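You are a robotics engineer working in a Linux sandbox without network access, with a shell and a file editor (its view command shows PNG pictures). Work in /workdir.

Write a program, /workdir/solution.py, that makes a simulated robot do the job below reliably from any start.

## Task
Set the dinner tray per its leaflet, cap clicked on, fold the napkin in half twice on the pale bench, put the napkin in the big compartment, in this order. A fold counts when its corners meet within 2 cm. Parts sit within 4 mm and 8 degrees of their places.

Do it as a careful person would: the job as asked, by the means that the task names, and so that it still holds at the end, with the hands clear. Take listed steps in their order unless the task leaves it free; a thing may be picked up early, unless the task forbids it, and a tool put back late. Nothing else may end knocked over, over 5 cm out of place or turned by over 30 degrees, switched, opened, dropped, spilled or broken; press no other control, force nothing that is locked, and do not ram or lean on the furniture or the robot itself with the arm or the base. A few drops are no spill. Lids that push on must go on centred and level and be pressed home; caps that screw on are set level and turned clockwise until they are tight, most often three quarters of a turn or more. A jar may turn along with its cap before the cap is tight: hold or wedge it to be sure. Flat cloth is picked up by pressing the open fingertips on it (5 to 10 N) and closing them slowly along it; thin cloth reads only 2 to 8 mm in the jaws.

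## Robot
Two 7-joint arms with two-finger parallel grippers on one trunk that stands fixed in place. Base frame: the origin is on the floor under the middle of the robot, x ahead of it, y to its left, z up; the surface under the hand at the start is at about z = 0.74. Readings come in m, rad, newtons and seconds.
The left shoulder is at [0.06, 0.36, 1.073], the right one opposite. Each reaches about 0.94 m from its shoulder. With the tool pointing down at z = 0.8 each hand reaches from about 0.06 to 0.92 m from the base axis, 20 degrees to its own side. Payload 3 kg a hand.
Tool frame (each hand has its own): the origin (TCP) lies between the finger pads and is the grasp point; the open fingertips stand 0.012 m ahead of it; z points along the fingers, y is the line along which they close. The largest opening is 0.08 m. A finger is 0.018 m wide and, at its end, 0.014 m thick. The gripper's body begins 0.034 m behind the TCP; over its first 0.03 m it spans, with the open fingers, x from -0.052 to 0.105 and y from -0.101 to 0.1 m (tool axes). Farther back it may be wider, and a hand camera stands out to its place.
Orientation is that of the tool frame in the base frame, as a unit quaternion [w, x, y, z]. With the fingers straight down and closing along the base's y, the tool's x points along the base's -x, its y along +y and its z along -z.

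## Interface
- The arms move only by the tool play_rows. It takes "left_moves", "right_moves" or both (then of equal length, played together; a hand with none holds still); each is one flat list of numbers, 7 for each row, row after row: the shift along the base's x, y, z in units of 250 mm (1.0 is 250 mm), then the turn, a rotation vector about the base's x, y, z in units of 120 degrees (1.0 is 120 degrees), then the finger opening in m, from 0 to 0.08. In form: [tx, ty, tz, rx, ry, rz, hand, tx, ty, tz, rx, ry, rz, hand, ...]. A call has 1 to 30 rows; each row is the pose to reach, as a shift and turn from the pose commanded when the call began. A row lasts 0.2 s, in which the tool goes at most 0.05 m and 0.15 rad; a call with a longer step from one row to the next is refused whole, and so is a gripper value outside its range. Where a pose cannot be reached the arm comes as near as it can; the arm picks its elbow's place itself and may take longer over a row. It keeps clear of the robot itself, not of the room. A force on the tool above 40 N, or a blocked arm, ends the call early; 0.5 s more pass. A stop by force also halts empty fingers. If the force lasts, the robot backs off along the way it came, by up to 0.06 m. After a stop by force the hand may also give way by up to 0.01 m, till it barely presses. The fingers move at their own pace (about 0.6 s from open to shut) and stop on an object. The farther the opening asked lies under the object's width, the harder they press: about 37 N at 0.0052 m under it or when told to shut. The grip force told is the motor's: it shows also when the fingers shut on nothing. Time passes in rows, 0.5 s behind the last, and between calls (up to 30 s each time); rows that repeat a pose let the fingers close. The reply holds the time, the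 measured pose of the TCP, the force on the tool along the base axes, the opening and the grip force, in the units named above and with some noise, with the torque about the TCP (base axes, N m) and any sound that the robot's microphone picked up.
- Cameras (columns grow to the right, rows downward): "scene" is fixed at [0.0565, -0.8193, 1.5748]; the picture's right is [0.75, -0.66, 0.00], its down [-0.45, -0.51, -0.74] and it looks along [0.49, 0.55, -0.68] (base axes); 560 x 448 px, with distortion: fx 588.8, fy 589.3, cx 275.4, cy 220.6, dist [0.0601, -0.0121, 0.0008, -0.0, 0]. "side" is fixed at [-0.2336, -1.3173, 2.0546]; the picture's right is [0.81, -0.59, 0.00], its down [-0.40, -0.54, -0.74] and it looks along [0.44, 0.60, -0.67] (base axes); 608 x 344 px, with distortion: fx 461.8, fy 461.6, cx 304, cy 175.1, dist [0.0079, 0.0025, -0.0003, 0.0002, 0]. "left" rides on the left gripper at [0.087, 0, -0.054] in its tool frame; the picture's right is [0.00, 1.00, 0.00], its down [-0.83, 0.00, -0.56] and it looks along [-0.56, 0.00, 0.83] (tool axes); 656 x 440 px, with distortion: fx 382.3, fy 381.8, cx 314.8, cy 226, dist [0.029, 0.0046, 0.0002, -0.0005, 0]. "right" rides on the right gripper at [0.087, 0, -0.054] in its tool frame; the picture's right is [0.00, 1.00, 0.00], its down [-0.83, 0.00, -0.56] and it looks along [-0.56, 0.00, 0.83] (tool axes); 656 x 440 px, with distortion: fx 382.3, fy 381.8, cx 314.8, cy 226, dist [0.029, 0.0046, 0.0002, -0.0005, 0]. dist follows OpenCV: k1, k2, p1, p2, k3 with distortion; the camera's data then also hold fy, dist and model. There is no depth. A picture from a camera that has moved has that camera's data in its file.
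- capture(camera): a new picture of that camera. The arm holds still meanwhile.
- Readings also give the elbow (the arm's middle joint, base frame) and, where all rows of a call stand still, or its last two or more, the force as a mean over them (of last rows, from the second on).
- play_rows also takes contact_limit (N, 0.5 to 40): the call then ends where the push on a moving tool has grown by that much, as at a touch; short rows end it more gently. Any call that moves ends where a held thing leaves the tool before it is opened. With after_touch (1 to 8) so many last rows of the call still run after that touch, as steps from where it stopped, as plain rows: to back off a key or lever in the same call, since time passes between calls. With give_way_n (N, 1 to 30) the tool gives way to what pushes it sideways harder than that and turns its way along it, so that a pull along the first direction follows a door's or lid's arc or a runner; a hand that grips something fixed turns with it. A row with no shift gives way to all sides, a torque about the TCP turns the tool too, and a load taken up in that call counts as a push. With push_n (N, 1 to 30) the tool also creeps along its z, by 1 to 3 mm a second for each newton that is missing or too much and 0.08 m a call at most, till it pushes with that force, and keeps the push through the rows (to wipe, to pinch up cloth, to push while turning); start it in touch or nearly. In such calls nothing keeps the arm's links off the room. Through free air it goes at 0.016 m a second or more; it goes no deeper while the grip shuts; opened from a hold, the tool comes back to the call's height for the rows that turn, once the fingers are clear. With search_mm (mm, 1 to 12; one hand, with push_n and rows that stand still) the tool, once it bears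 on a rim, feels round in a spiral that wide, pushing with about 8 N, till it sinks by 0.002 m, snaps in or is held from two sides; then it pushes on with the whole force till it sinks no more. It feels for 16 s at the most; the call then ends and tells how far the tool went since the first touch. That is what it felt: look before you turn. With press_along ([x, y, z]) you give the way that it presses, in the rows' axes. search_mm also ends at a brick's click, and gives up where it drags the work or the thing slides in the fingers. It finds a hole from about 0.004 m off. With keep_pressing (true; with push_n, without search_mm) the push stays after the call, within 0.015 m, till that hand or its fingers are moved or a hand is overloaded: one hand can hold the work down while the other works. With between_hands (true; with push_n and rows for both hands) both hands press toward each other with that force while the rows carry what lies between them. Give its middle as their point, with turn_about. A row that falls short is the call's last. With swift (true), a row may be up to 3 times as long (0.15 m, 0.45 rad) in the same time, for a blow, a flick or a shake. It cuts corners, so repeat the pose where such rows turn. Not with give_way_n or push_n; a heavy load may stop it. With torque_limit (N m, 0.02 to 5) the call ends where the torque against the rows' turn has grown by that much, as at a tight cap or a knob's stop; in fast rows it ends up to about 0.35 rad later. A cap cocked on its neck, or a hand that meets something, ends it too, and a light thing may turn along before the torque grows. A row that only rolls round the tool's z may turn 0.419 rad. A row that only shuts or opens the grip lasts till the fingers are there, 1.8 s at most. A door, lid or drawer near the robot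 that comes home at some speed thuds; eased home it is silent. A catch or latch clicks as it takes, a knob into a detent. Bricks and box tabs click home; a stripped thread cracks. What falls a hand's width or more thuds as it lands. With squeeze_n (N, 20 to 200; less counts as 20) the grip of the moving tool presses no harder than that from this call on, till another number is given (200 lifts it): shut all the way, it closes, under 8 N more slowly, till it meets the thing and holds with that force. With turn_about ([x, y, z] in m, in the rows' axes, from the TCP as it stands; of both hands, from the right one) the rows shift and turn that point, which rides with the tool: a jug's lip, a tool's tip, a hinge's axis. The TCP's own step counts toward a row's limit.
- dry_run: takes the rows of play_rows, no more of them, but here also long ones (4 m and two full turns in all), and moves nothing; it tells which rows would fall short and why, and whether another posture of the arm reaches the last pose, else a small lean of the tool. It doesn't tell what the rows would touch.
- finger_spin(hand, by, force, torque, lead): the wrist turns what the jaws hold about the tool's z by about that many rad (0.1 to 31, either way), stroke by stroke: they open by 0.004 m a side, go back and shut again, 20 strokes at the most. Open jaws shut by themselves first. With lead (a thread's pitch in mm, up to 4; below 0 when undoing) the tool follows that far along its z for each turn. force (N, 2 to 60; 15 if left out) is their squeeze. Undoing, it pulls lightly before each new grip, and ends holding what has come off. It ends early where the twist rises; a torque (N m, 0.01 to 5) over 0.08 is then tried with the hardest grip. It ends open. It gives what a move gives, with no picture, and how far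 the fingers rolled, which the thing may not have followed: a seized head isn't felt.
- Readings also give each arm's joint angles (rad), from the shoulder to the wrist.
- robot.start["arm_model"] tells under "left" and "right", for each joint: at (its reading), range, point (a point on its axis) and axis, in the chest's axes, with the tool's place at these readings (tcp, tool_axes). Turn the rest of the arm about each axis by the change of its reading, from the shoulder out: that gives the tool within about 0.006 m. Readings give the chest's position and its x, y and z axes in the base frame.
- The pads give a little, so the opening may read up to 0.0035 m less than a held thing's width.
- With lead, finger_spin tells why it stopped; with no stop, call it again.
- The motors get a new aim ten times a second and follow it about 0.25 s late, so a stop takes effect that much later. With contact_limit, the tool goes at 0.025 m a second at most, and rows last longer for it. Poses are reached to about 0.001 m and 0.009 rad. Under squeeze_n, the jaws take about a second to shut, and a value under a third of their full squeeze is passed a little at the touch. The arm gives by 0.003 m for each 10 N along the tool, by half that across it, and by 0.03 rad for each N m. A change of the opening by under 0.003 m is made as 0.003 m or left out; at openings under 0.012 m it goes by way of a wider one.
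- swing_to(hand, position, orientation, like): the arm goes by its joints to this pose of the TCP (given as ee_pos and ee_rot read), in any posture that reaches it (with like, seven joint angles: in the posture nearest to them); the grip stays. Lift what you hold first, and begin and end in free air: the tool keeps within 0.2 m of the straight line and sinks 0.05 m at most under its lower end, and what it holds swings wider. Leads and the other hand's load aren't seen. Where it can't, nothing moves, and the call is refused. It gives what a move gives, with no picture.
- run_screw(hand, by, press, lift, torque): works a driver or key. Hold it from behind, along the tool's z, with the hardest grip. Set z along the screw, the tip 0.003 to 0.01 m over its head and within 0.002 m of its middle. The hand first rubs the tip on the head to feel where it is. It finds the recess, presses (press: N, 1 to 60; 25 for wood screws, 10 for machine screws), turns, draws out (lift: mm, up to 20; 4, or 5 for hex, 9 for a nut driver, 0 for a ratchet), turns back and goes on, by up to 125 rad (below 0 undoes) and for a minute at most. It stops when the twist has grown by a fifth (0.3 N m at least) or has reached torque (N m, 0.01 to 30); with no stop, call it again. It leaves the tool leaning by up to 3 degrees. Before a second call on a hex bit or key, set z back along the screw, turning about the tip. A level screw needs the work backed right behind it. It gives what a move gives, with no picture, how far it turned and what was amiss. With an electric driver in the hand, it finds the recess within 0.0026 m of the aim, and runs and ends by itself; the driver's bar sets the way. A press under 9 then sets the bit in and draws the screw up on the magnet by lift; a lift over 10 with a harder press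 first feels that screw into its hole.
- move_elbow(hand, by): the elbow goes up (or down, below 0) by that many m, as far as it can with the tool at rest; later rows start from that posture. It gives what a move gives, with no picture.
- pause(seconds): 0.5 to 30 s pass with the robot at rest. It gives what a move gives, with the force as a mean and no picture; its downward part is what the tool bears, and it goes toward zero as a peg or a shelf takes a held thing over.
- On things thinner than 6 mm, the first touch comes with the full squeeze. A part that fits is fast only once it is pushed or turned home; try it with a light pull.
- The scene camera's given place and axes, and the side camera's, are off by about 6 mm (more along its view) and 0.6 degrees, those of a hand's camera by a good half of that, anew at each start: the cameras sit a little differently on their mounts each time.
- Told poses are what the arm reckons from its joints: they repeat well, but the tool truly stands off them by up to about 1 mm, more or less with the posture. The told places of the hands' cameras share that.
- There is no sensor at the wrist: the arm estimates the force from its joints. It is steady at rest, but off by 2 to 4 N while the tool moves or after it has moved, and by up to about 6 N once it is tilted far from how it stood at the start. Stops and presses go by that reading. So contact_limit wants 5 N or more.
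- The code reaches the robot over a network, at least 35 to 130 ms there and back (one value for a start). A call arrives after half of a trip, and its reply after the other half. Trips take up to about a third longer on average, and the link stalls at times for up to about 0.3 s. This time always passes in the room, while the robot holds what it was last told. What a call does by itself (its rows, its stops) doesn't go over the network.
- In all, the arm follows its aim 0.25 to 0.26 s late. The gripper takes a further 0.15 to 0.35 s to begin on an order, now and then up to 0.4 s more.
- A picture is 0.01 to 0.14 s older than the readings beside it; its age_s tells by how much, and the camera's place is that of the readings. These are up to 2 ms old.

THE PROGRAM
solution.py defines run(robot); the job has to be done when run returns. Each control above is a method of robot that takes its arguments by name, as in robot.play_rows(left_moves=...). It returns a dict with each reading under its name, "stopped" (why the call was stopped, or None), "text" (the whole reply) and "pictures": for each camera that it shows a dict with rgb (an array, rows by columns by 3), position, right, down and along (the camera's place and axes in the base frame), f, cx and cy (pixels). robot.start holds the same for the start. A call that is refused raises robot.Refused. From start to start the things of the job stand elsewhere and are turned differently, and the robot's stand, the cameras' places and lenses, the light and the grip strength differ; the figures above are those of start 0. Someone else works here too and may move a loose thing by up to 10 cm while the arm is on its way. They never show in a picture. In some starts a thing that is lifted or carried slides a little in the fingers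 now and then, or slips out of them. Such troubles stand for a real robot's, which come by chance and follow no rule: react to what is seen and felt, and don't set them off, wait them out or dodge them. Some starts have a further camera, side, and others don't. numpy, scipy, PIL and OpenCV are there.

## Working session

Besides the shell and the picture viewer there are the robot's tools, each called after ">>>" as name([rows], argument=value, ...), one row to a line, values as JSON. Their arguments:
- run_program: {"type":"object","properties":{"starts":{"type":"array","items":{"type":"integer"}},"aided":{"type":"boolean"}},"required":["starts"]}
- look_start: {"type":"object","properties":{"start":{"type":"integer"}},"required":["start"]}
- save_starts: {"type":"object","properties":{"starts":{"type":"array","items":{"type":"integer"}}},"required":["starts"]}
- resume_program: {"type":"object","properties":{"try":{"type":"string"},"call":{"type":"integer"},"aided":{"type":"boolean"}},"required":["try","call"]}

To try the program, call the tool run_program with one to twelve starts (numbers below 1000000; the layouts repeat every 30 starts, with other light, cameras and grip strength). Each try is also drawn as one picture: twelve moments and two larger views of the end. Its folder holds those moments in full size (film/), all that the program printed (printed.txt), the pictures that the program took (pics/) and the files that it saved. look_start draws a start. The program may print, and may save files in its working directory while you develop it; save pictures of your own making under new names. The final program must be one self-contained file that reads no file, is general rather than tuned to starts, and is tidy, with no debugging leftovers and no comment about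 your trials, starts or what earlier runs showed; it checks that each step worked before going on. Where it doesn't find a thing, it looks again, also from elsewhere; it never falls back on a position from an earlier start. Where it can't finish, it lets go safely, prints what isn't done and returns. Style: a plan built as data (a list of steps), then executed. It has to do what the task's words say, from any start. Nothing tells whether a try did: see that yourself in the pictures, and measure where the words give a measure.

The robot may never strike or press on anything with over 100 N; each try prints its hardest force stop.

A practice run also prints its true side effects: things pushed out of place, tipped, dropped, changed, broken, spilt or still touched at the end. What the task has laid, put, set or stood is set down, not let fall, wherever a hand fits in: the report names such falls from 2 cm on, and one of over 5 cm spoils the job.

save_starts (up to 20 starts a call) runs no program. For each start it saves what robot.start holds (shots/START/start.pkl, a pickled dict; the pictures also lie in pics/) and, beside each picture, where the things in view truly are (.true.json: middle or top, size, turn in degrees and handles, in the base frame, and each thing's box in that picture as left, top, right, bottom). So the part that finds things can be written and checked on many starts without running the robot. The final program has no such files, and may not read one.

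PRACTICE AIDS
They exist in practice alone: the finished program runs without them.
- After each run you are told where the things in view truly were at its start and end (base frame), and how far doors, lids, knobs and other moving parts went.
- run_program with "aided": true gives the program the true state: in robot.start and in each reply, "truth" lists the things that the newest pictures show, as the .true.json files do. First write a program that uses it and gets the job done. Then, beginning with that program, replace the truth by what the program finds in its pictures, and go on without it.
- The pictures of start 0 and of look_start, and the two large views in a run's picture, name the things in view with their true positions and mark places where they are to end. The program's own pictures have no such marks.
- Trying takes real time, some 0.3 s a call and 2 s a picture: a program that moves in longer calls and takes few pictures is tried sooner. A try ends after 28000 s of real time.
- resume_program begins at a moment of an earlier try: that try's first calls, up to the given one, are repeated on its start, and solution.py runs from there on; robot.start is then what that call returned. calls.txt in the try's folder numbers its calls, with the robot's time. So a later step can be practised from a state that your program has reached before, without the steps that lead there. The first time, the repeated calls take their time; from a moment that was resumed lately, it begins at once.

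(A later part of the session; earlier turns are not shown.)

```bash
cd /workdir; cat dev/cw.py; cat dev/cl.py; cat dev/dbg.py; cat tools/pics.sh tools/sum.sh tools/nap.sh tools/log.sh
```

```text
from cl import *
class Abort(Exception): pass
def T(A,h): return tip(A,h)
DN=[0,0,-1]
class W(Lab):
    def go(s,*seq,**k):
        why=super().go(*seq,**k)
        if why: raise Abort(why)
    def grab(s,spots,op,push=11,need=0.0016,tries=2,top=0.7415):
        A=s.A
        A.follow({h:[tp(at(xy,0.80),R)+(op,),tp(at(xy,0.765),R)] for h,(xy,R) in spots.items()})
        todo=dict(spots)
        for k in range(tries):
            A.follow({h:[tp(at(xy,top+0.004),R)] for h,(xy,R) in todo.items()},speed=0.06)
            A.follow({h:[(None,None,op)]*5 for h in todo},push_n=push,press_along=DN)
            f0=[A.force(h)[2] for h in todo]
            why=A.follow({h:[(None,None,0)]*2 for h in todo},push_n=push,press_along=DN)
            f1=[A.force(h)[2] for h in todo]
            A.follow({h:[(A.pos(h)+[0,0,0.010],)] for h in todo},speed=0.06)
            print('GRIP',why,f0,f1,[(h,A.opening(h),A.state[h+'_grasp_force']) for h in todo])
            todo={h:v for h,v in todo.items() if not need<=A.opening(h)<0.012}
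            if not todo: return
            if k<tries-1: A.follow({h:[(None,None,op),tp(at(xy,0.765),R)] for h,(xy,R) in todo.items()})
        raise Abort('pinch')
    def unpinch(s,hands,op,push=5):
        A=s.A
        A.follow({h:[(None,)]*4 for h in hands},push_n=push,press_along=DN)
        A.follow({h:[(None,None,g) for g in np.r_[np.arange(0.014,op,0.007),op,op]] for h in hands},push_n=push,press_along=DN)
        A.follow({h:[(A.pos(h)+[0,0,0.02],),(A.pos(h)+[0,0,0.12],)] for h in hands},speed=0.1)
    def held(s): print('T held',[(s.A.opening(h),s.A.state[h+'_grasp_force']) for h in HANDS])
def duo(m,a,w,yl,yr,pl=0,pr=0):
    """hands on a line at angle a (right->left); yaws given for a=90deg"""
    e=at(heading(a),0)*w/2; m=np.array(m,float)
    return {'left':tp(m+e,down(a-D(90)+D(yl),D(pl))),'right':tp(m-e,down(a-D(90)+D(yr),D(pr)))}
def tray(L,only=None):
    A=L.A; robot=L.robot; h='right'; vb=robot.verbose; robot.verbose=False
    A.follow({'left':[([0.45,0.45,1.08],down(0))],h:[look_pose([0.48,0.05],0.30,D(40),D(20))]})
    T0=np.array([0.521,-0.525])+(0.05 if start_no()%30==20 else 0)
    Wl={'cup':T0+[-0.093,0.075],'dish':T0+[-0.093,0],'flask':T0+[-0.093,-0.075]}
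    jobs=[('tea cup',0.055,0.08,90,Wl['cup'],0.745,90),('dipping dish',0.0265,0.08,50,Wl['dish'],0.745,90),('tea cup lid',0.030,0.04,30,Wl['cup'],0.811,0),
      ('vinegar flask',0.043,0.07,45,Wl['flask'],0.745,90),('flask cap',0.015,0.06,45,Wl['flask'],0.803,90)]
    for name,gz,op,yaw,goal,gfoot,yaw2 in jobs[:4]:
        A.move(h,*look_pose([0.48,0.05],0.30,D(40),D(20)),op); robot.capture(camera=h); t=robot.thing(name)
        p=at(t['centre'],t['foot_top_z'][0]+gz)
        A.move(h,p+[0,0,0.09],down(D(yaw)),op); A.move(h,p,speed=0.1)
        A.follow({h:[(None,None,0)]*2},squeeze_n=40)
        q=at(goal,gfoot+gz); z=0.865+gz
        A.follow({h:[(at(p,z),),(at(q,z),down(D(yaw2))),(q+[0,0,0.02],)]})
        A.move(h,q-[0,0,0.005],speed=0.025,contact_limit=6)
        A.follow({h:[(None,None,min(op,A.opening(h)+0.015)),(A.pos(h)+[0,0,0.1],)]},squeeze_n=200)
    robot.verbose=vb; print('T tray done at call',robot.n)
def spread(L,x0=0.63,y=-0.215):
    A=L.A
    A.follow({'left':[([0.55,0.5,1.05],down(D(-45)))],'right':[([0.5,0.0,1.0],down(D(45)),0.04)]})
    C=L.cap('left','heap')
    c1=C[1,:2]+0.014
    L.grab({'right':(c1,down(D(45)))},0.04)
    end=c1+(0.035,-0.145)
    A.follow({'right':[(A.pos('right')+[0,0,0.012],),(at(end,0.775),),(at(end,0.76),)]},speed=0.12)
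    L.unpinch(['right'],0.04)
    A.follow({'right':[([0.5,-0.15,0.95],)],'left':[look_pose([0.66,0.22],0.36,D(-45),D(25))+(0.08,)]})
    C=L.cap('left','drawn')
    def spot(i,j,sg):
        u=unit(C[j,:2]-C[i,:2]); n=sg*np.array([-u[1],u[0]])
        return C[i,:2]+0.014*(u+n),down(math.atan2(*(u+n)[::-1]))
    L.grab({'left':spot(0,1,1),'right':spot(1,0,-1)},0.04)
    mid=(T(A,'left')+T(A,'right'))/2; d=T(A,'left')-T(A,'right'); a0=math.atan2(d[1],d[0]); w0=np.linalg.norm(d); print('w0',w0)
    P=lambda x,y,z,a=D(90),w=0.266,yl=-45,yr=45: duo([x,y,z],a,w,yl,yr)
    L.go(P(*mid[:2],0.79,a0,w0),P(*mid[:2],0.91,a0),P(0.56,0.12,1.07,(a0+D(90))/2),P(0.5,-0.05,1.07),P(0.5,y,1.07),P(x0,y,1.06),speed=0.15)
    L.held(); L.cap('scene','hangA')
    L.go(P(x0,y,1.025),P(0.40,y,0.82,yr=0),P(0.355,y,0.79,yr=0),speed=0.1)
    letgo(L,HANDS,0.04)
    return L.top('laid',(0.5,y),0.38)
def fold1(L,C,op=0.04,bite=0.03,side=0.012,w=None,x0=0.575,y=-0.215):
    A=L.A
    far=np.argsort(-C[:,0])[:2]; l,r=sorted(far,key=lambda i:-C[i,1]); fl,fr=3-l,3-r
    u=unit(C[l,:2]-C[r,:2]); n=-np.array([u[1],-u[0]]); a0=math.atan2(u[1],u[0]); R=down(a0-D(180))
    sp={'left':(C[l,:2]-side*u+(bite-op/2)*n,R),'right':(C[r,:2]+side*u+(bite-op/2)*n,R)}
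    A.follow({h:[tp(at(p,0.92),R)+(op,)] for h,(p,R) in sp.items()})
    L.grab(sp,op)
    mid=(T(A,'left')+T(A,'right'))/2; w0=np.linalg.norm(T(A,'left')-T(A,'right')); print('w0',w0)
    w=w or 0.318-2*side
    P=lambda x,y,z,a=D(90),w=w: duo([x,y,z],a,w,-90,-90)
    L.go(P(*mid[:2],0.77,a0,w0),P(0.50,y,0.88),P(0.50,y,1.07),P(x0,y,1.07),speed=0.15)
    L.held(); L.cap('scene','hang1')
    L.go(P(x0,y,1.035),P(x0-0.19,y,0.86),speed=0.1)
    L.go(P(x0-0.16,y,0.88),P(x0-0.09,y,0.815),speed=0.1)
    L.cap('left'); C=L.cap('right','before1')
    u=unit(C[fl,:2]-C[fr,:2]); n=-np.array([u[1],-u[0]]); a=math.atan2(u[1],u[0]); m=(C[fl,:2]+C[fr,:2])/2+0.002*n
    L.go(P(*m,0.75,a),speed=0.08)
    L.cap('right','down1'); print('tips',T(A,'left'),T(A,'right'))
    letgo(L,HANDS,op)
    return L.top('fold1',(0.47,y))
def fold2(L,C,op=0.055,bite=0.045,side=0.012,x0=0.41,y=-0.19):
    A=L.A; O=L.O
    l=np.argsort(-C[:,1])[:2]; free=[i for i in range(4) if i not in l]
    far=C[l,:2].mean(0); near=O[np.argmax(-O[:,0]+O[:,1]),:2]
    e=unit(far-near); n=np.array([e[1],-e[0]]); a=math.atan2(e[1],e[0]); ic=bite-op/2
    pn=near+side*e+ic*n; pf=far-side*e+ic*n; w=np.linalg.norm(pf-pn); m=(pn+pf)/2; print('w2',w,near,far)
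    Q=lambda x,y,z,a=D(90),w=w,p=-15: duo([x,y,z],a,w,-90,90,p,p)
    L.go(Q(0.52,-0.08,0.95,D(90),0.4),Q(0.52,m[1],0.88,(a+D(90))/2,0.24),Q(m[0],m[1],0.82,a,0.16))
    sp={'left':(pf,down(a-D(180),D(-15))),'right':(pn,down(a,D(-15)))}
    L.grab(sp,op,need=0.0027,top=0.744,tries=1)
    L.cap('left','pinched2')
    L.go(Q(*m,0.80,a),speed=0.1); L.cap('left','lifted2'); L.cap('right'); L.held()
    L.go(Q(m[0],m[1]-0.02,0.90,a,p=-22),Q(m[0],m[1]-0.04,1.06,a+D(20),p=-22),Q(m[0],m[1]-0.07,1.06,D(60),p=-22),Q(x0,y,1.06),speed=0.12)
    L.held(); L.cap('scene','hang2')
    L.go(Q(x0,y,1.02),Q(x0+0.18,y,0.855),speed=0.1)
    L.go(Q(x0+0.15,y,0.87),Q(x0+0.09,y,0.815),speed=0.1)
    L.cap('left'); C=L.cap('right','before2')
    t=C[free,:2].mean(0)+[0.003,-(side+w/2)]
    L.go(Q(*t,0.755),speed=0.08)
    L.cap('right','down2'); print('tips',T(A,'left'),T(A,'right'))
    letgo(L,HANDS,op)
    L.go(Q(0.5,-0.1,1.0,D(90),0.5))
    return L.top('fold2',(0.48,-0.22),0.3)
def variant():
    try: v=int(open('/workdir/variant').read())
    except Exception: v=0
    open('/workdir/variant','w').write(str(v+1)); return v
def mid2(L,C,op=0.07,side=0.012,push=12,x0=0.40,y=-0.2,stagger=False):
    A=L.A; O=L.O
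    l=np.argsort(-C[:,1])[:2]; free=[i for i in range(4) if i not in l]
    far=C[:,:2].mean(0); u=unit(C[l,:2].mean(0)-C[free,:2].mean(0)); e=np.array([u[1],-u[0]]); a=math.atan2(e[1],e[0])
    nearO=O[np.argsort(O[:,0])[:2],:2].mean(0); width=(far-nearO)@e
    pf=far-side*e; pn=far-(width-side)*e; w=np.linalg.norm(pf-pn); m=(pn+pf)/2; print('w2',w,pn,pf)
    Q=lambda x,y,z,a=D(90),w=w,p=-15: duo([x,y,z],a,w,-90,90,p,p)
    L.go(Q(0.52,-0.12,0.95,D(90),0.4),Q(0.53,m[1]+0.03,0.88,(a+D(90))/2,0.24),Q(m[0],m[1],0.82,a,0.15))
    sp={'left':(pf,down(a-D(180),D(-15))),'right':(pn,down(a,D(-15)))}
    L.grab(sp,op,push=push,need=0.002,top=0.744,tries=1)
    L.cap('left','pinched2'); L.cap('right')
    L.go(Q(*m,0.80,a),speed=0.08); L.cap('left','lifted2'); L.cap('right'); L.held()
    L.go(Q(*m,0.89,a,p=-18),speed=0.08)
    L.go(Q(m[0],m[1]+0.02,0.90,D(60),p=-18),Q(x0,y,0.89),speed=0.1)
    L.held(); L.cap('scene','hang2')
    L.go(Q(x0+0.01,y,0.865),Q(x0+0.14,y,0.765),Q(x0+0.16,y,0.75),speed=0.08)
    L.cap('right','down2'); print('tips',T(A,'left'),T(A,'right'))
    L.go({h:(None,None,0.025) for h in HANDS},Q(x0+0.20,y,0.755),Q(x0+0.20,y,0.85),speed=0.08)
    L.go(Q(0.5,-0.1,1.0,D(90),0.5))
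    return L.top('fold2',(0.48,-0.22),0.3)
def lay(L,Q,p0,d,half,op,tag,drag=0.03):
    """Q(x,y,z) -> poses; lay along d from p0"""
    A=L.A; h=half-op/2; S=lambda t,z: Q(*(np.array(p0)+t*np.array(d)),z)
    L.go(S(0,0.74+h+0.03),speed=0.1); L.held(); L.cap('scene','hang'+tag)
    L.go(S(0.005,0.74+h+0.005),S(h+drag-0.015,0.765),S(h+drag,0.75),speed=0.08)
    L.cap('right','down'+tag)
    L.go({h:(None,None,0.025) for h in HANDS},S(h+drag+op/2,0.755),S(h+drag+op/2,0.85),speed=0.08)
def foldY(L,C,op=0.05,side=0.014,push=12):
    A=L.A
    far=np.argsort(-C[:,0])[:2]; near=[3-i for i in far]
    pf=C[far,:2].mean(0); pn=C[near,:2].mean(0); e=unit(pf-pn); a=math.atan2(-e[1],-e[0])%(2*math.pi)
    pf=pf-side*e; pn=pn+(side+0.004)*e; m=(pf+pn)/2; w=np.linalg.norm(pf-pn); print('w1',w,pn,pf)
    Q=lambda x,y,z,a=D(180),w=w: duo([x,y,z],a,w,-90,-90)
    L.go({'left':tp([0.42,0.05,0.92],down(0))+(op,),'right':tp([0.58,-0.3,0.92],down(0))+(op,)},Q(*m,0.82,a))
    L.grab({'left':(pn,down(a-D(180))),'right':(pf,down(a-D(180)))},op,push=push)
    L.go(Q(*m,0.80,a),Q(m[0],m[1]+0.05,0.905,a),speed=0.1)
    lay(L,lambda x,y,z:Q(x,y,z,w=min(w+0.006,0.292)),(0.475,-0.09),(0,-1),0.16,op,'1')
    return L.top('fold1',(0.48,-0.2),0.36)
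def foldS(L,C,op=0.07,side=0.013,push=12):
    A=L.A; O=L.O
    far=np.argsort(-C[:,0])[:2]; near=[i for i in range(4) if i not in far]
    pl=C[:,:2].mean(0); e=unit(C[far,:2].mean(0)-C[near,:2].mean(0)); u=np.array([-e[1],e[0]]); a=math.atan2(u[1],u[0])
    width=(pl-O[np.argsort(O[:,1])[:2],:2].mean(0))@u
    pr=pl-(width-side)*u; pl=pl-(side+0.003)*u; m=(pl+pr)/2; w=np.linalg.norm(pl-pr); print('w2',w,pl,pr)
    Q=lambda x,y,z,a=D(90),w=w: duo([x,y,z],a,w,-90,90,-5,-5)
    L.go(tuple(v+(op,) for v in Q(*m,0.9,a,0.3).values()) and {h:v+(op,) for h,v in Q(*m,0.9,a,0.3).items()},Q(*m,0.82,a))
    L.grab({'left':(pl,down(a-D(180),D(-5))),'right':(pr,down(a,D(-5)))},op,push=push,need=0.002,top=0.744,tries=1)
    L.cap('left','pinched2'); L.cap('right')
    L.go(Q(*m,0.80,a),Q(m[0]-0.03,m[1],0.895,a),speed=0.1)
    lay(L,Q,(0.40,-0.2),(1,0),0.16,op,'2')
    L.go(Q(0.5,-0.1,1.0,D(90),0.5))
    return L.top('fold2',(0.48,-0.22),0.3)
def shut(L,hands,op,push,step=0.004):
    A=L.A
    why=A.follow({h:[(None,None,g) for g in np.r_[[op]*6,np.arange(op-step,0.0119,-step),0,0]] for h in hands},push_n=push,press_along=DN)
    print('GRIP',why,[A.force(h)[2] for h in hands],[(h,A.opening(h),A.state[h+'_grasp_force'],A.state[h+'_joint angles'][5]) for h in hands])
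    if why: raise Abort(why)
def foldS2(L,C,op=0.07,side=0.013,push=12,stagger=None,step=0.004,lean=-12):
    A=L.A; O=L.O
    far=np.argsort(-C[:,0])[:2]; near=[i for i in range(4) if i not in far]
    pl=C[:,:2].mean(0); e=unit(C[far,:2].mean(0)-C[near,:2].mean(0)); u=np.array([-e[1],e[0]]); a=math.atan2(u[1],u[0])
    width=(pl-O[np.argsort(O[:,1])[:2],:2].mean(0))@u
    pr=pl-(width-side)*u; pl=pl-(side+0.003)*u; m=(pl+pr)/2; w=np.linalg.norm(pl-pr); print('w2',w,pl,pr)
    Q=lambda x,y,z,a=D(90),w=w: duo([x,y,z],a,w,-90,90,lean,lean)
    L.go({h:v+(op,) for h,v in Q(*m,0.9,a,0.3).items()}); A.call('move_elbow',hand='right',by=-0.1)
    L.go(Q(*m,0.82,a),Q(*m,0.765,a))
    if stagger:
        L.go({'right':Q(*m,0.748,a)['right']},speed=0.06); shut(L,['right'],op,push,step)
        L.go({'right':(A.pos('right')+[0,0,stagger[0]],)},speed=0.06); L.cap('left','half')
        L.go({'left':Q(*m,0.748,a)['left']},speed=0.06); shut(L,['left'],op,stagger[1],step)
    else:
        L.go(Q(*m,0.748,a),speed=0.06); shut(L,HANDS,op,push,step)
    L.cap('left','pinched2')
    L.go(Q(*m,0.80,a),Q(m[0]-0.03,m[1],0.895,a),speed=0.1)
    lay(L,Q,(0.41,-0.2),(1,0),0.16,op,'2')
    L.go(Q(0.5,-0.1,1.0,D(90),0.5))
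    return L.top('fold2',(0.48,-0.22),0.3)
def strip_spots(L,C,side=0.013,along=0.0):
    O=L.O
    far=np.argsort(-C[:,0])[:2]; near=[i for i in range(4) if i not in far]
    pl=C[:,:2].mean(0); e=unit(C[far,:2].mean(0)-C[near,:2].mean(0)); u=np.array([-e[1],e[0]]); a=math.atan2(u[1],u[0])
    width=(pl-O[np.argsort(O[:,1])[:2],:2].mean(0))@u
    pl=pl+along*e
    pr=pl-(width-side)*u; pl=pl-(side+0.003)*u
    return (pl+pr)/2,a,np.linalg.norm(pl-pr)
def pshut(L,poses,op,depth,step=0.004,floor=0.7435,reverse=False):
    """position-controlled press and shut in one call; poses: z -> {hand:(p,R)}"""
    A=L.A; lo=poses(floor-depth); mid=poses(floor+0.001)
    gs=np.r_[np.arange(op-step,0.0119,-step),0,0] if not reverse else np.r_[np.arange(0.014,op,step),op]
    why=A.follow({h:[mid[h],lo[h],lo[h],lo[h]]+[lo[h]+(g,) for g in gs] for h in lo},speed=0.05)
    print('GRIP',why and why[:30],[(h,float(A.force(h)[2]),A.opening(h),A.state[h+'_grasp_force'],float(round(T(A,h)[2],4))) for h in lo])
    return why
def lay2(L,Q,p0,d,half,op,tag,drag=0.03,release=True):
    A=L.A; h=half-op/2; S=lambda t,z: Q(*(np.array(p0)+t*np.array(d)),z)
    L.go(S(0,0.74+h+0.03),speed=0.1); L.held(); L.cap('scene','hang'+tag)
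    L.go(S(0.005,0.74+h+0.005),S(h+drag-0.015,0.765),S(h+drag,0.75),speed=0.08)
    L.cap('right','down'+tag)
    if release: L.go({h:(None,None,0.025) for h in HANDS},S(h+drag+op/2,0.755),S(h+drag+op/2,0.85),speed=0.08)
def foldC1(L,C,op=0.05,side=0.014,push=12,x0=0.385):
    A=L.A
    far=np.argsort(-C[:,0])[:2]; near=[3-i for i in far]
    pf=C[far,:2].mean(0); pn=C[near,:2].mean(0); e=unit(pf-pn); a=math.atan2(-e[1],-e[0])%(2*math.pi)
    pf=pf-side*e; pn=pn+(side+0.004)*e; m=(pf+pn)/2; w=np.linalg.norm(pf-pn); print('w1',w,pn,pf)
    Q=lambda x,y,z,a=D(180),w=w: duo([x,y,z],a,w,-90,-90)
    L.go({'left':tp([0.42,0.05,0.92],down(0))+(op,),'right':tp([0.58,-0.3,0.92],down(0))+(op,)},Q(*m,0.82,a),Q(*m,0.765,a))
    L.go(Q(*m,0.746,a),speed=0.06); shut(L,HANDS,op,push,0.008)
    w2=min(w+0.006,0.292)
    L.go(Q(*m,0.80,a),Q(*m,0.915,a,w2),speed=0.1)
    L.go(*[Q(m[0]+(x0-m[0])*t,-0.215,0.915,a+(D(90)-a)*t,w2) for t in (0.25,0.5,0.75,1)],speed=0.12)
    lay2(L,lambda x,y,z:Q(x,y,z,D(90),w2),(x0,-0.215),(1,0),0.16,op,'1')
    return L.top('fold1',(0.49,-0.215),0.36)
def foldC2(L,C,op=0.07,side=0.013,push=12,step=0.004,lean=-12,y0=-0.10,dx=0.0,release=True):
    A=L.A; O=L.O
    lf=np.argsort(-C[:,1])[:2]; rt=[i for i in range(4) if i not in lf]
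    pl=C[:,:2].mean(0); e=unit(C[rt,:2].mean(0)-C[lf,:2].mean(0)); u=np.array([e[1],-e[0]]); a=math.atan2(u[1],u[0])%(2*math.pi)
    width=(pl-O[np.argsort(-O[:,0])[:2],:2].mean(0))@u
    pr=pl-(width-side)*u; pl=pl-(side+0.003)*u; m=(pl+pr)/2; w=np.linalg.norm(pl-pr); print('w2',w,pl,pr,a)
    Q=lambda x,y,z,a=D(180),w=w: duo([x,y,z],a,w,-90,90,lean,lean)
    L.go({'right':tp([0.55,-0.3,0.93],down(D(90)))+(op,),'left':tp([0.42,0.1,0.95],down(0))+(op,)},Q(*m,0.9,a,0.22))
< truncated lines 240-289 >
def scoop(L,spots,op=0.04,bite=0.028,push=10,anchor=1.0,step=0.004):
    """spots: hand -> (edge point, outward n, R)"""
    A=L.A
    P={h:np.array(e)+(op/2-bite)*np.array(n) for h,(e,n,R) in spots.items()}
    A.follow({h:[tp(at(P[h],0.79),R)+(op,),tp(at(P[h],0.765),R)] for h,(e,n,R) in spots.items()})
    A.follow({h:[tp(at(P[h],0.7465),R)] for h,(e,n,R) in spots.items()},speed=0.06)
    gs=np.r_[[op]*6,np.arange(op-step,0.0119,-step),0.006,0,0,0]
    why=A.follow({h:[(A.pos(h)-anchor*at(n,0)*(op-max(g,0.003))/2,None,g) for g in gs] for h,(e,n,R) in spots.items()},push_n=push,press_along=DN)
    print('GRIP',why and why[:60],[(h,A.force(h)[2],A.opening(h),A.state[h+'_grasp_force'],T(A,h).round(4)) for h in spots])
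def rel(L,C,h,idx): print('T rel',[((C[i]-T(L.A,h))*1000).round().astype(int).tolist() for i in idx],L.A.opening(h))
def wipe(L,dirs,bite,gap=0.016,z=0.7465):
    """open a little and push the ridge over outward"""
    A=L.A
    A.follow({h:[(None,None,gap),(None,None,gap+0.008)] for h in dirs})
    A.follow({h:[tp(at(T(A,h)[:2]+np.array(n)*bite*0.5,z+0.004),A.rot(h)),tp(at(T(A,h)[:2]+np.array(n)*(bite+0.01),z+0.006),A.rot(h)),tp(at(T(A,h)[:2]+np.array(n)*(bite+0.01),z+0.06),A.rot(h))] for h,n in dirs.items()},speed=0.05)
def unscoop(L,dirs,op,z=0.7455,stroke=0.0,step=0.008):
    A=L.A; t={h:T(A,h)[:2] for h in dirs}; R={h:A.rot(h) for h in dirs}
    gs=np.r_[np.arange(0.014,op,step),op,op]
    S=lambda h,s,zz: tp(at(t[h]+np.array(dirs[h])*s,zz),R[h])
    A.follow({h:[S(h,g/2,z)+(g,) for g in gs]+([S(h,op/2+stroke,z+0.002)] if stroke else [])+[S(h,op/2+stroke,z+0.05)] for h in dirs},speed=0.06)
def foldD1(L,C,op=0.045,side=0.014,push=14,xm=0.46,y0=-0.265):
    A=L.A
    far=np.argsort(-C[:,0])[:2]; near=[3-i for i in far]
    pf=C[far,:2].mean(0); pn=C[near,:2].mean(0); e=unit(pf-pn); a=math.atan2(-e[1],-e[0])%(2*math.pi)
    pf=pf-side*e; pn=pn+(side+0.004)*e; m=(pf+pn)/2; w=np.linalg.norm(pf-pn); print('w1',w,pn,pf)
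    Q=lambda x,y,z,a=D(180),w=w: duo([x,y,z],a,w,-90,-90)
    L.go({'left':tp([0.42,0.05,0.92],down(0))+(op,),'right':tp([0.58,-0.3,0.92],down(0))+(op,)},Q(*m,0.82,a),Q(*m,0.765,a))
    L.go(Q(*m,0.746,a),speed=0.06); shut(L,HANDS,op,push,0.008)
    w2=min(w+0.006,0.292)
    L.go(Q(*m,0.80,a),Q(m[0],m[1]-0.02,0.915,a,w2),speed=0.1)
    lay2(L,lambda x,y,z:Q(x,y,z,w=w2),(xm,y0),(0,1),0.16,op,'1')
    return L.top('fold1',(0.48,-0.18),0.36)
def foldD2(L,C,bite=0.042,side=0.012,x0=0.60,ll=-15,lr=0,y=-0.19,ahead=0.030):
    A=L.A; O=L.O; op=bite+0.012
    far=np.argsort(-C[:,0])[:2]; free=[i for i in range(4) if i not in far]
    n=unit(C[far,:2].mean(0)-C[free,:2].mean(0)); u=np.array([-n[1],n[0]]); a=math.atan2(u[1],u[0])
    er=n*max(C[far,:2]@n)+u*(max(C[far,:2]@u)+side)
    k=O[np.argmax(O[:,0]+O[:,1]),:2]; el=n*(k@n)+u*(k@u-side-0.002)
    sp={'left':(el,n,tilted(a-D(180),n,1,ll)),'right':(er,n,tilted(a,n,1,lr))}; print('w2',el,er)
    m=(el+er)/2-0.02*n
    L.go({h:v+(op,) for h,v in duo(at(m,0.90),a,0.3,-90,90,ll,lr).items()},duo(at(m,0.82),a,0.15,-90,90,ll,lr))
    scoop(L,sp,op,bite,12); C=L.cap('right','scooped'); rel(L,C,'right',far)
    d=T(A,'left')-T(A,'right'); a=math.atan2(d[1],d[0]); w=np.linalg.norm(d[:2]); m=(T(A,'left')+T(A,'right'))/2
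    Q=lambda x,y,z,a=D(90),pl=-14,pr=-14: duo([x,y,z],a,w,-90,90,pl,pr)
    L.go(Q(*m[:2],0.77,a,ll,lr),Q(0.52,y,0.88),Q(0.51,y,1.05),Q(x0,y,1.05),speed=0.12)
    L.held(); C=L.cap('scene','hang2')
    L.go(Q(x0,y,1.025),Q(x0-0.19,y,0.855),speed=0.1)
    L.go(Q(x0-0.17,y,0.87),Q(x0-0.11,y,0.815),speed=0.1)
    L.cap('left'); C=L.cap('right','before2'); rel(L,C,'right',far)
    off=C[far,1].mean()-T(A,'right')[1]
    t=C[free,:2].mean(0)+[-ahead,-off+w/2]
    L.go(Q(t[0]-0.02,t[1],0.765),Q(*t,0.751),speed=0.08)
    L.cap('right','down2'); print('tips',T(A,'left'),T(A,'right'))
    unscoop(L,{h:(1,0) for h in HANDS},bite+0.02,0.751)
    L.cap('right','open2')
    L.go({'left':tp([0.45,0.15,1.0],down(D(-90)))})
    A.move('right',*look_pose((0.52,-0.2),0.28,D(45)),0.08)
    return L.cap('right','fold2')
def transfer(L,C,bite=0.05,tilt=2.2,path=((0.59,-0.34),(0.575,-0.50),(0.58,-0.54),(0.635,-0.585))):
    A=L.A; h='right'; n=unit([1,-1]); u=np.array([n[1],-n[0]]); op=bite+0.012
    e=n*max(C[:,:2]@n)+u*np.mean(C[:,:2]@u)
    A.move(h,at(e,0.84),down(D(45)),op)
    scoop(L,{h:(e,n,tilted(D(45),n,tilt))},op,bite,12); C=L.cap(h,'scooped4'); rel(L,C,h,range(4))
    A.follow({h:[tp(at(T(A,h),0.768),down(D(45)))]},speed=0.05); C=L.cap(h,'up4'); rel(L,C,h,range(4))
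    yaws=[25,0,10,45]
    for p,yw in zip(path,yaws):
        A.follow({h:[tp(at(p,0.768),down(D(yw)))]},speed=0.08); L.cap('scene','drag')
    A.follow({h:[tp(at(path[-1],0.7555),down(D(45)))]},speed=0.05)
    unscoop(L,{h:n},bite+0.015,0.7555)
    A.move(h,*look_pose((0.576,-0.525),0.3,D(90)),0.08)
    return L.cap(h,'end')
def scoop(L,spots,op=0.054,bite=0.042,push=12,tilt=(1.3,3.0),step=0.004):
    """spots: hand -> (edge point, outward n, yaw, lean)"""
    A=L.A
    P={h:np.array(s[0])+(op/2-bite)*np.array(s[1]) for h,s in spots.items()}
    R=lambda h,t: tilted(spots[h][2],spots[h][1],t,spots[h][3])
    A.follow({h:[tp(at(P[h],0.79),R(h,tilt[0]))+(op,),tp(at(P[h],0.765),R(h,tilt[0]))] for h in spots})
    A.follow({h:[tp(at(P[h],0.7465),R(h,tilt[0]))] for h in spots},speed=0.06)
    gs=np.r_[[op]*6,np.arange(op-step,0.0119,-step),0.006,0,0,0]
    why=A.follow({h:[tp(at(P[h]-np.array(s[1])*(op-max(g,0.003))/2,0.7465),R(h,np.interp(g,[0.012,op],tilt[::-1])))+(g,) for g in gs] for h,s in spots.items()},push_n=push,press_along=DN)
    print('GRIP',why and why[:60],[(h,A.force(h)[2],A.opening(h),A.state[h+'_grasp_force'],T(A,h).round(4)) for h in spots])
def foldD2(L,C,bite=0.042,side=0.012,x0=0.60,ll=-15,lr=0,y=-0.19,ahead=0.030,tilt=(1.3,3.0),back=0.135):
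    A=L.A; O=L.O; op=bite+0.012
    far=np.argsort(-C[:,0])[:2]; free=[i for i in range(4) if i not in far]
    n=unit(C[far,:2].mean(0)-C[free,:2].mean(0)); u=np.array([-n[1],n[0]]); a=math.atan2(u[1],u[0])
    er=n*max(C[far,:2]@n)+u*(max(C[far,:2]@u)+side)
    k=O[np.argmax(O[:,0]+O[:,1]),:2]; el=n*(k@n)+u*(k@u-side-0.002)
    sp={'left':(el,n,a-D(180),ll),'right':(er,n,a,lr)}; print('w2',el,er)
    m=(el+er)/2-0.02*n
    L.go({h:v+(op,) for h,v in duo(at(m,0.90),a,0.3,-90,90,ll,lr).items()},duo(at(m,0.82),a,0.15,-90,90,ll,lr))
    scoop(L,sp,op,bite,12,tilt); C=L.cap('right'); rel(L,C,'right',far)
    d=T(A,'left')-T(A,'right'); a=math.atan2(d[1],d[0]); w=np.linalg.norm(d[:2]); m=(T(A,'left')+T(A,'right'))/2
    Q=lambda x,y,z,a=D(90),pl=-14,pr=-14: duo([x,y,z],a,w,-90,90,pl,pr)
    L.go(Q(*m[:2],0.77,a,ll,lr),Q(0.52,y,0.88),Q(0.51,y,1.05),Q(x0,y,1.05),speed=0.12)
    L.held(); C=L.cap('scene','hang2')
    L.go(Q(x0,y,1.025),Q(x0-0.05,y,0.995),Q(x0-0.19,y,0.885),Q(x0-back,y,0.88),speed=0.1)
    L.cap('left'); C=L.cap('right','before2'); rel(L,C,'right',far)
    off=C[far,1].mean()-T(A,'right')[1]
    t=C[free,:2].mean(0)+[-ahead,-off+w/2]
    L.go(Q(t[0]-0.035,t[1],0.805),speed=0.08); C=L.cap('right','mid2')
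    t=C[free,:2].mean(0)+[-ahead,-off+w/2]
    L.go(Q(t[0]-0.008,t[1],0.765),Q(*t,0.751),speed=0.08)
    L.cap('right','down2'); print('tips',T(A,'left'),T(A,'right'))
    unscoop(L,{h:(1,0) for h in HANDS},bite+0.02,0.751)
    L.cap('right')
    L.go({'left':tp([0.45,0.15,1.0],down(D(-90)))})
    A.move('right',*look_pose((0.52,-0.2),0.28,D(45)),0.08)
    return L.cap('right','fold2')
def transfer(L,C,bite=0.045,tilt=(2.2,5),path=((0.59,-0.34),(0.57,-0.48),(0.565,-0.51),(0.615,-0.56))):
    A=L.A; h='right'; n=unit([1,-1]); u=np.array([n[1],-n[0]]); op=bite+0.012
    e=n*max(C[:,:2]@n)+u*np.mean(C[:,:2]@u)
    A.move(h,at(e,0.84),down(D(45)),op)
    scoop(L,{h:(e,n,D(45),0)},op,bite,12,tilt); C=L.cap(h); rel(L,C,h,range(4))
    A.follow({h:[tp(at(T(A,h),0.768),down(D(45)))]},speed=0.05); C=L.cap(h); rel(L,C,h,range(4))
    A.follow({h:[tp(at(p,0.768),down(D(yw))) for p,yw in zip(path,[25,0,10,45])]+[tp(at(path[-1],0.7555),down(D(45)))]},speed=0.08); L.cap(h,'dragged')
    unscoop(L,{h:n},bite+0.005,0.7555)
    A.move(h,*look_pose((0.576,-0.525),0.3,D(90)),0.08)
    return L.cap(h,'end')
from dbg import *
class Lab:
    def __init__(s,robot):
        quiet(); s.robot=Spy(robot); s.A=Arms(s.robot)
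        for h in HANDS:
            if s.A.grip[h]<0.011: s.A.grip[h]=0
    def cap(s,c,tag=''):
        s.robot.capture(camera=c); t=s.robot.thing('napkin')
        if t: s.C=np.array(t['own_corners']); s.O=np.array(t['corners'])
        C=s.C; d=lambda i,j: round(1000*np.linalg.norm(C[i]-C[j]))
        print('NAP',tag,t and (t['own_corners'],t['top_z'],t['lies_open']),'d03',d(0,3),'d12',d(1,2),'d01',d(0,1),'d02',d(0,2),'d13',d(1,3),'d23',d(2,3)); return C
    def go(s,*seq,**k):
        why=s.A.follow({h:[q[h] for q in seq] for h in seq[0]},**k)
        if why: print('WHY',why)
        return why
    def pinch(s,spots,op=0.04,push=7,step=0.004):
        A=s.A
        A.follow({h:[(at(xy,0.84),R,op),(at(xy,0.772),)] for h,(xy,R) in spots.items()})
        for h,(xy,R) in spots.items(): A.move(h,at(xy,0.745),speed=0.025,contact_limit=6)
        A.follow({h:[(None,None,g) for g in np.r_[op,np.arange(op,0.0119,-step),0,0]] for h in spots},push_n=push)
        print('GRIP',[(A.opening(h),A.state[h+'_grasp_force']) for h in spots])
    def release(s,hands,op=0.04,push=4,step=0.006):
        A=s.A
        for h in hands: A.move(h,at(A.pos(h),0.745),speed=0.025,contact_limit=5)
        A.follow({h:[(None,None,g) for g in np.r_[0,np.arange(0.014,op,step),op,op]] for h in hands},push_n=push)
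        A.follow({h:[(A.pos(h)+[0,0,0.02],),(A.pos(h)+[0,0,0.12],)] for h in hands},speed=0.1)
    def top(s,tag,xy=(0.5,-0.215),ht=0.36):
        if s.A.pos('left')[1]<0.1: s.A.move('left',[0.45,0.3,1.05],down(0))
        s.A.move('right',*look_pose(xy,ht),0.08); return s.cap('right',tag)
def tp(p,R): return (np.asarray(p,float)-R.apply([0,0,TIP]),R)
def pair(m,a,w,pl,pr):
    e=at(heading(a),0)*w/2; m=np.array(m,float)
    return {'left':tp(m+e,down(a-D(180),D(pl))),'right':tp(m-e,down(a,D(pr)))}
def tip(A,h): return A.pos(h)+A.rot(h).apply([0,0,TIP])
def pinch2(L,spots,op,push=7):
    A=L.A
    A.follow({h:[tp(at(xy,0.80),R)+(op,),tp(at(xy,0.762),R)] for h,(xy,R) in spots.items()})
    for h,(xy,R) in spots.items(): A.move(h,*tp(at(xy,0.735),R),speed=0.025,contact_limit=6)
    A.follow({h:[(None,None,op)]*2+[(None,None,0)]*2 for h in spots},push_n=push,press_along=[0,0,-1])
    print('GRIP',[(A.opening(h),A.state[h+'_grasp_force'],tip(A,h).round(4)) for h in spots])
def letgo(L,hands,op):
    A=L.A
    A.follow({h:[(None,None,op),(A.pos(h)+[0,0,0.02],),(A.pos(h)+[0,0,0.12],)] for h in hands},speed=0.1)
import sys,time,json,os,pickle
sys.path.insert(0,'/workdir/dev'); sys.path.insert(0,'/workdir/tools')
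import numpy as np, cv2
from base import *
np.set_printoptions(precision=4,suppress=True,linewidth=200)
class Spy:
    """logs calls"""
    def __init__(s,robot,verbose=True):
        s._r=robot; s.start=robot.start; s.Refused=robot.Refused; s.n=0; s.truth=robot.start.get('truth'); s.verbose=verbose; s.t0=time.time(); s.last=robot.start
    def __getattr__(s,name):
        f=getattr(s._r,name)
        def g(**k):
            t=time.time()
            try: r=f(**k)
            except s.Refused as e:
                print('  REFUSED',name,e); raise
            s.n+=1
            if r.get('truth'): s.truth=r['truth']
            if 'left_ee_pos' in r: s.last=r
            if name=='capture': s.pic=r
            if s.verbose:
                opts={a:b for a,b in k.items() if not a.endswith('_moves')}
                msg=f"  #{s.n} {name} {opts} rt={time.time()-t:.1f}"
                if 'left_ee_pos' in r and name!='capture':
                    msg+=f" t={r['time']}"
                    for h in HANDS:
                        if h+'_moves' in k or name!='play_rows':
                            msg+=f" | {h[0]}[{len(k.get(h+'_moves',[]))//7}] {r[h+'_ee_pos']} F{r[h+'_contact_force']} o={r[h+'_opening']} g={r[h+'_grasp_force']}"
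                    extra=[l for l in r['text'].split('\n') if not l.startswith(('time','left_','right_','chest','left joints','right joints'))]
                    if extra: msg+=' || '+' / '.join(extra).replace('the force on the tool changed by as much as was asked; the commanded pose now lies on the row\'s line, as far along as the tool got','touch').replace('out of reach, approached as far as the arm can','SHORT')
                elif name=='dry_run': msg+=r['text'].replace('\n',' / ')
                print(msg,flush=True)
            return r
        return g
    def thing(s,name):
        for t in s.truth or []:
            if t['name']==name: return t
def topview(v,x0,x1,y0,y1,z,res=0.001):
    X,Y=np.meshgrid(np.arange(x1,x0,-res),np.arange(y1,y0,-res),indexing='ij')
    uv=v.project(np.stack([X,Y,0*X+z],-1)).astype(np.float32)
    return cv2.remap(v.rgb,uv[...,0],uv[...,1],cv2.INTER_LINEAR)
def load_view(path):
    d=json.load(open(path[:-4]+'.json')); d['rgb']=cv2.imread(path)[...,::-1].copy(); return View(d)
D=math.radians
def start_no(): return int(os.getcwd().split('start')[-1].split('_')[0])
def look_pose(xy,height,yaw=0.0,pitch=D(34),z0=0.74):
    R=down(yaw,pitch)
    along=R.apply([-0.5626,0,0.8267])
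    cam=at(xy,z0)-along*height/abs(along[2])
    return cam-R.apply([0.087,0,-0.054]),R
import builtins
def quiet():
    f=open('log.txt','w')
    def p(*a,**k):
        k.pop('flush',None); _print(*a,file=f,flush=True,**k)
    builtins.print=p
_print=builtins.print
def pinch(A,spots,opening=0.04,push=7):
    """spots: hand->(xy,R)"""
    A.follow({h:[(at(xy,0.82),R,opening),(at(xy,0.762),)] for h,(xy,R) in spots.items()})
    for h,(xy,R) in spots.items():
        A.move(h,at(xy,0.745),speed=0.02,contact_limit=6)
    A.follow({h:[(None,None,0)]*2 for h in spots},push_n=push)
#!/bin/bash
# pics.sh out cols scale filter dirs...
o=$1;c=$2;s=$3;f=$4;shift 4
python3 /workdir/tools/montage.py /workdir/view/$o.png $c $s $(for d in "$@"; do ls /workdir/runs/$d/pics/*.png | grep -v /000_ | grep -E "$f"; done)
#!/bin/bash
for d in $(ls /workdir/runs | grep ^$1); do echo == $d; grep -E "^NAP (laid|fold1|low2 |fold2|end)|^WHY|^T (xl|held|rel)|Trace|Error" /workdir/runs/$d/log.txt /workdir/runs/$d/printed.txt -h | sed 's/NAP \([a-z0-9]*\) (\[\[.*\]\], /\1 (/; s/np.float64//g' | cut -c1-150; done
#!/bin/bash
# nap.sh from-regex dirs...
f=$1; shift
for d in "$@"; do echo == $d; sed -n "/$f/,\$p" runs/$d/log.txt | grep -E "^NAP|^GRIP|^WHY|^w|^tips|^T " | grep -v "NAP  " | sed 's/array//g; s/np.float64//g; s/0\.\([0-9]\)/.\1/g; s/, /,/g; s/the force on the tool passed its limit at 40 N (the readings are from after the stop); the commanded pose is now the measured one/40N/; s/[()]//g' | cut -c1-220; done
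#!/bin/bash
sed 's/stops so far.*//; s/ rt=[0-9.]*//; s/play_rows //; s/{} //' /workdir/runs/$1/log.txt | grep -v " capture " | cut -c1-${2:-260}
```

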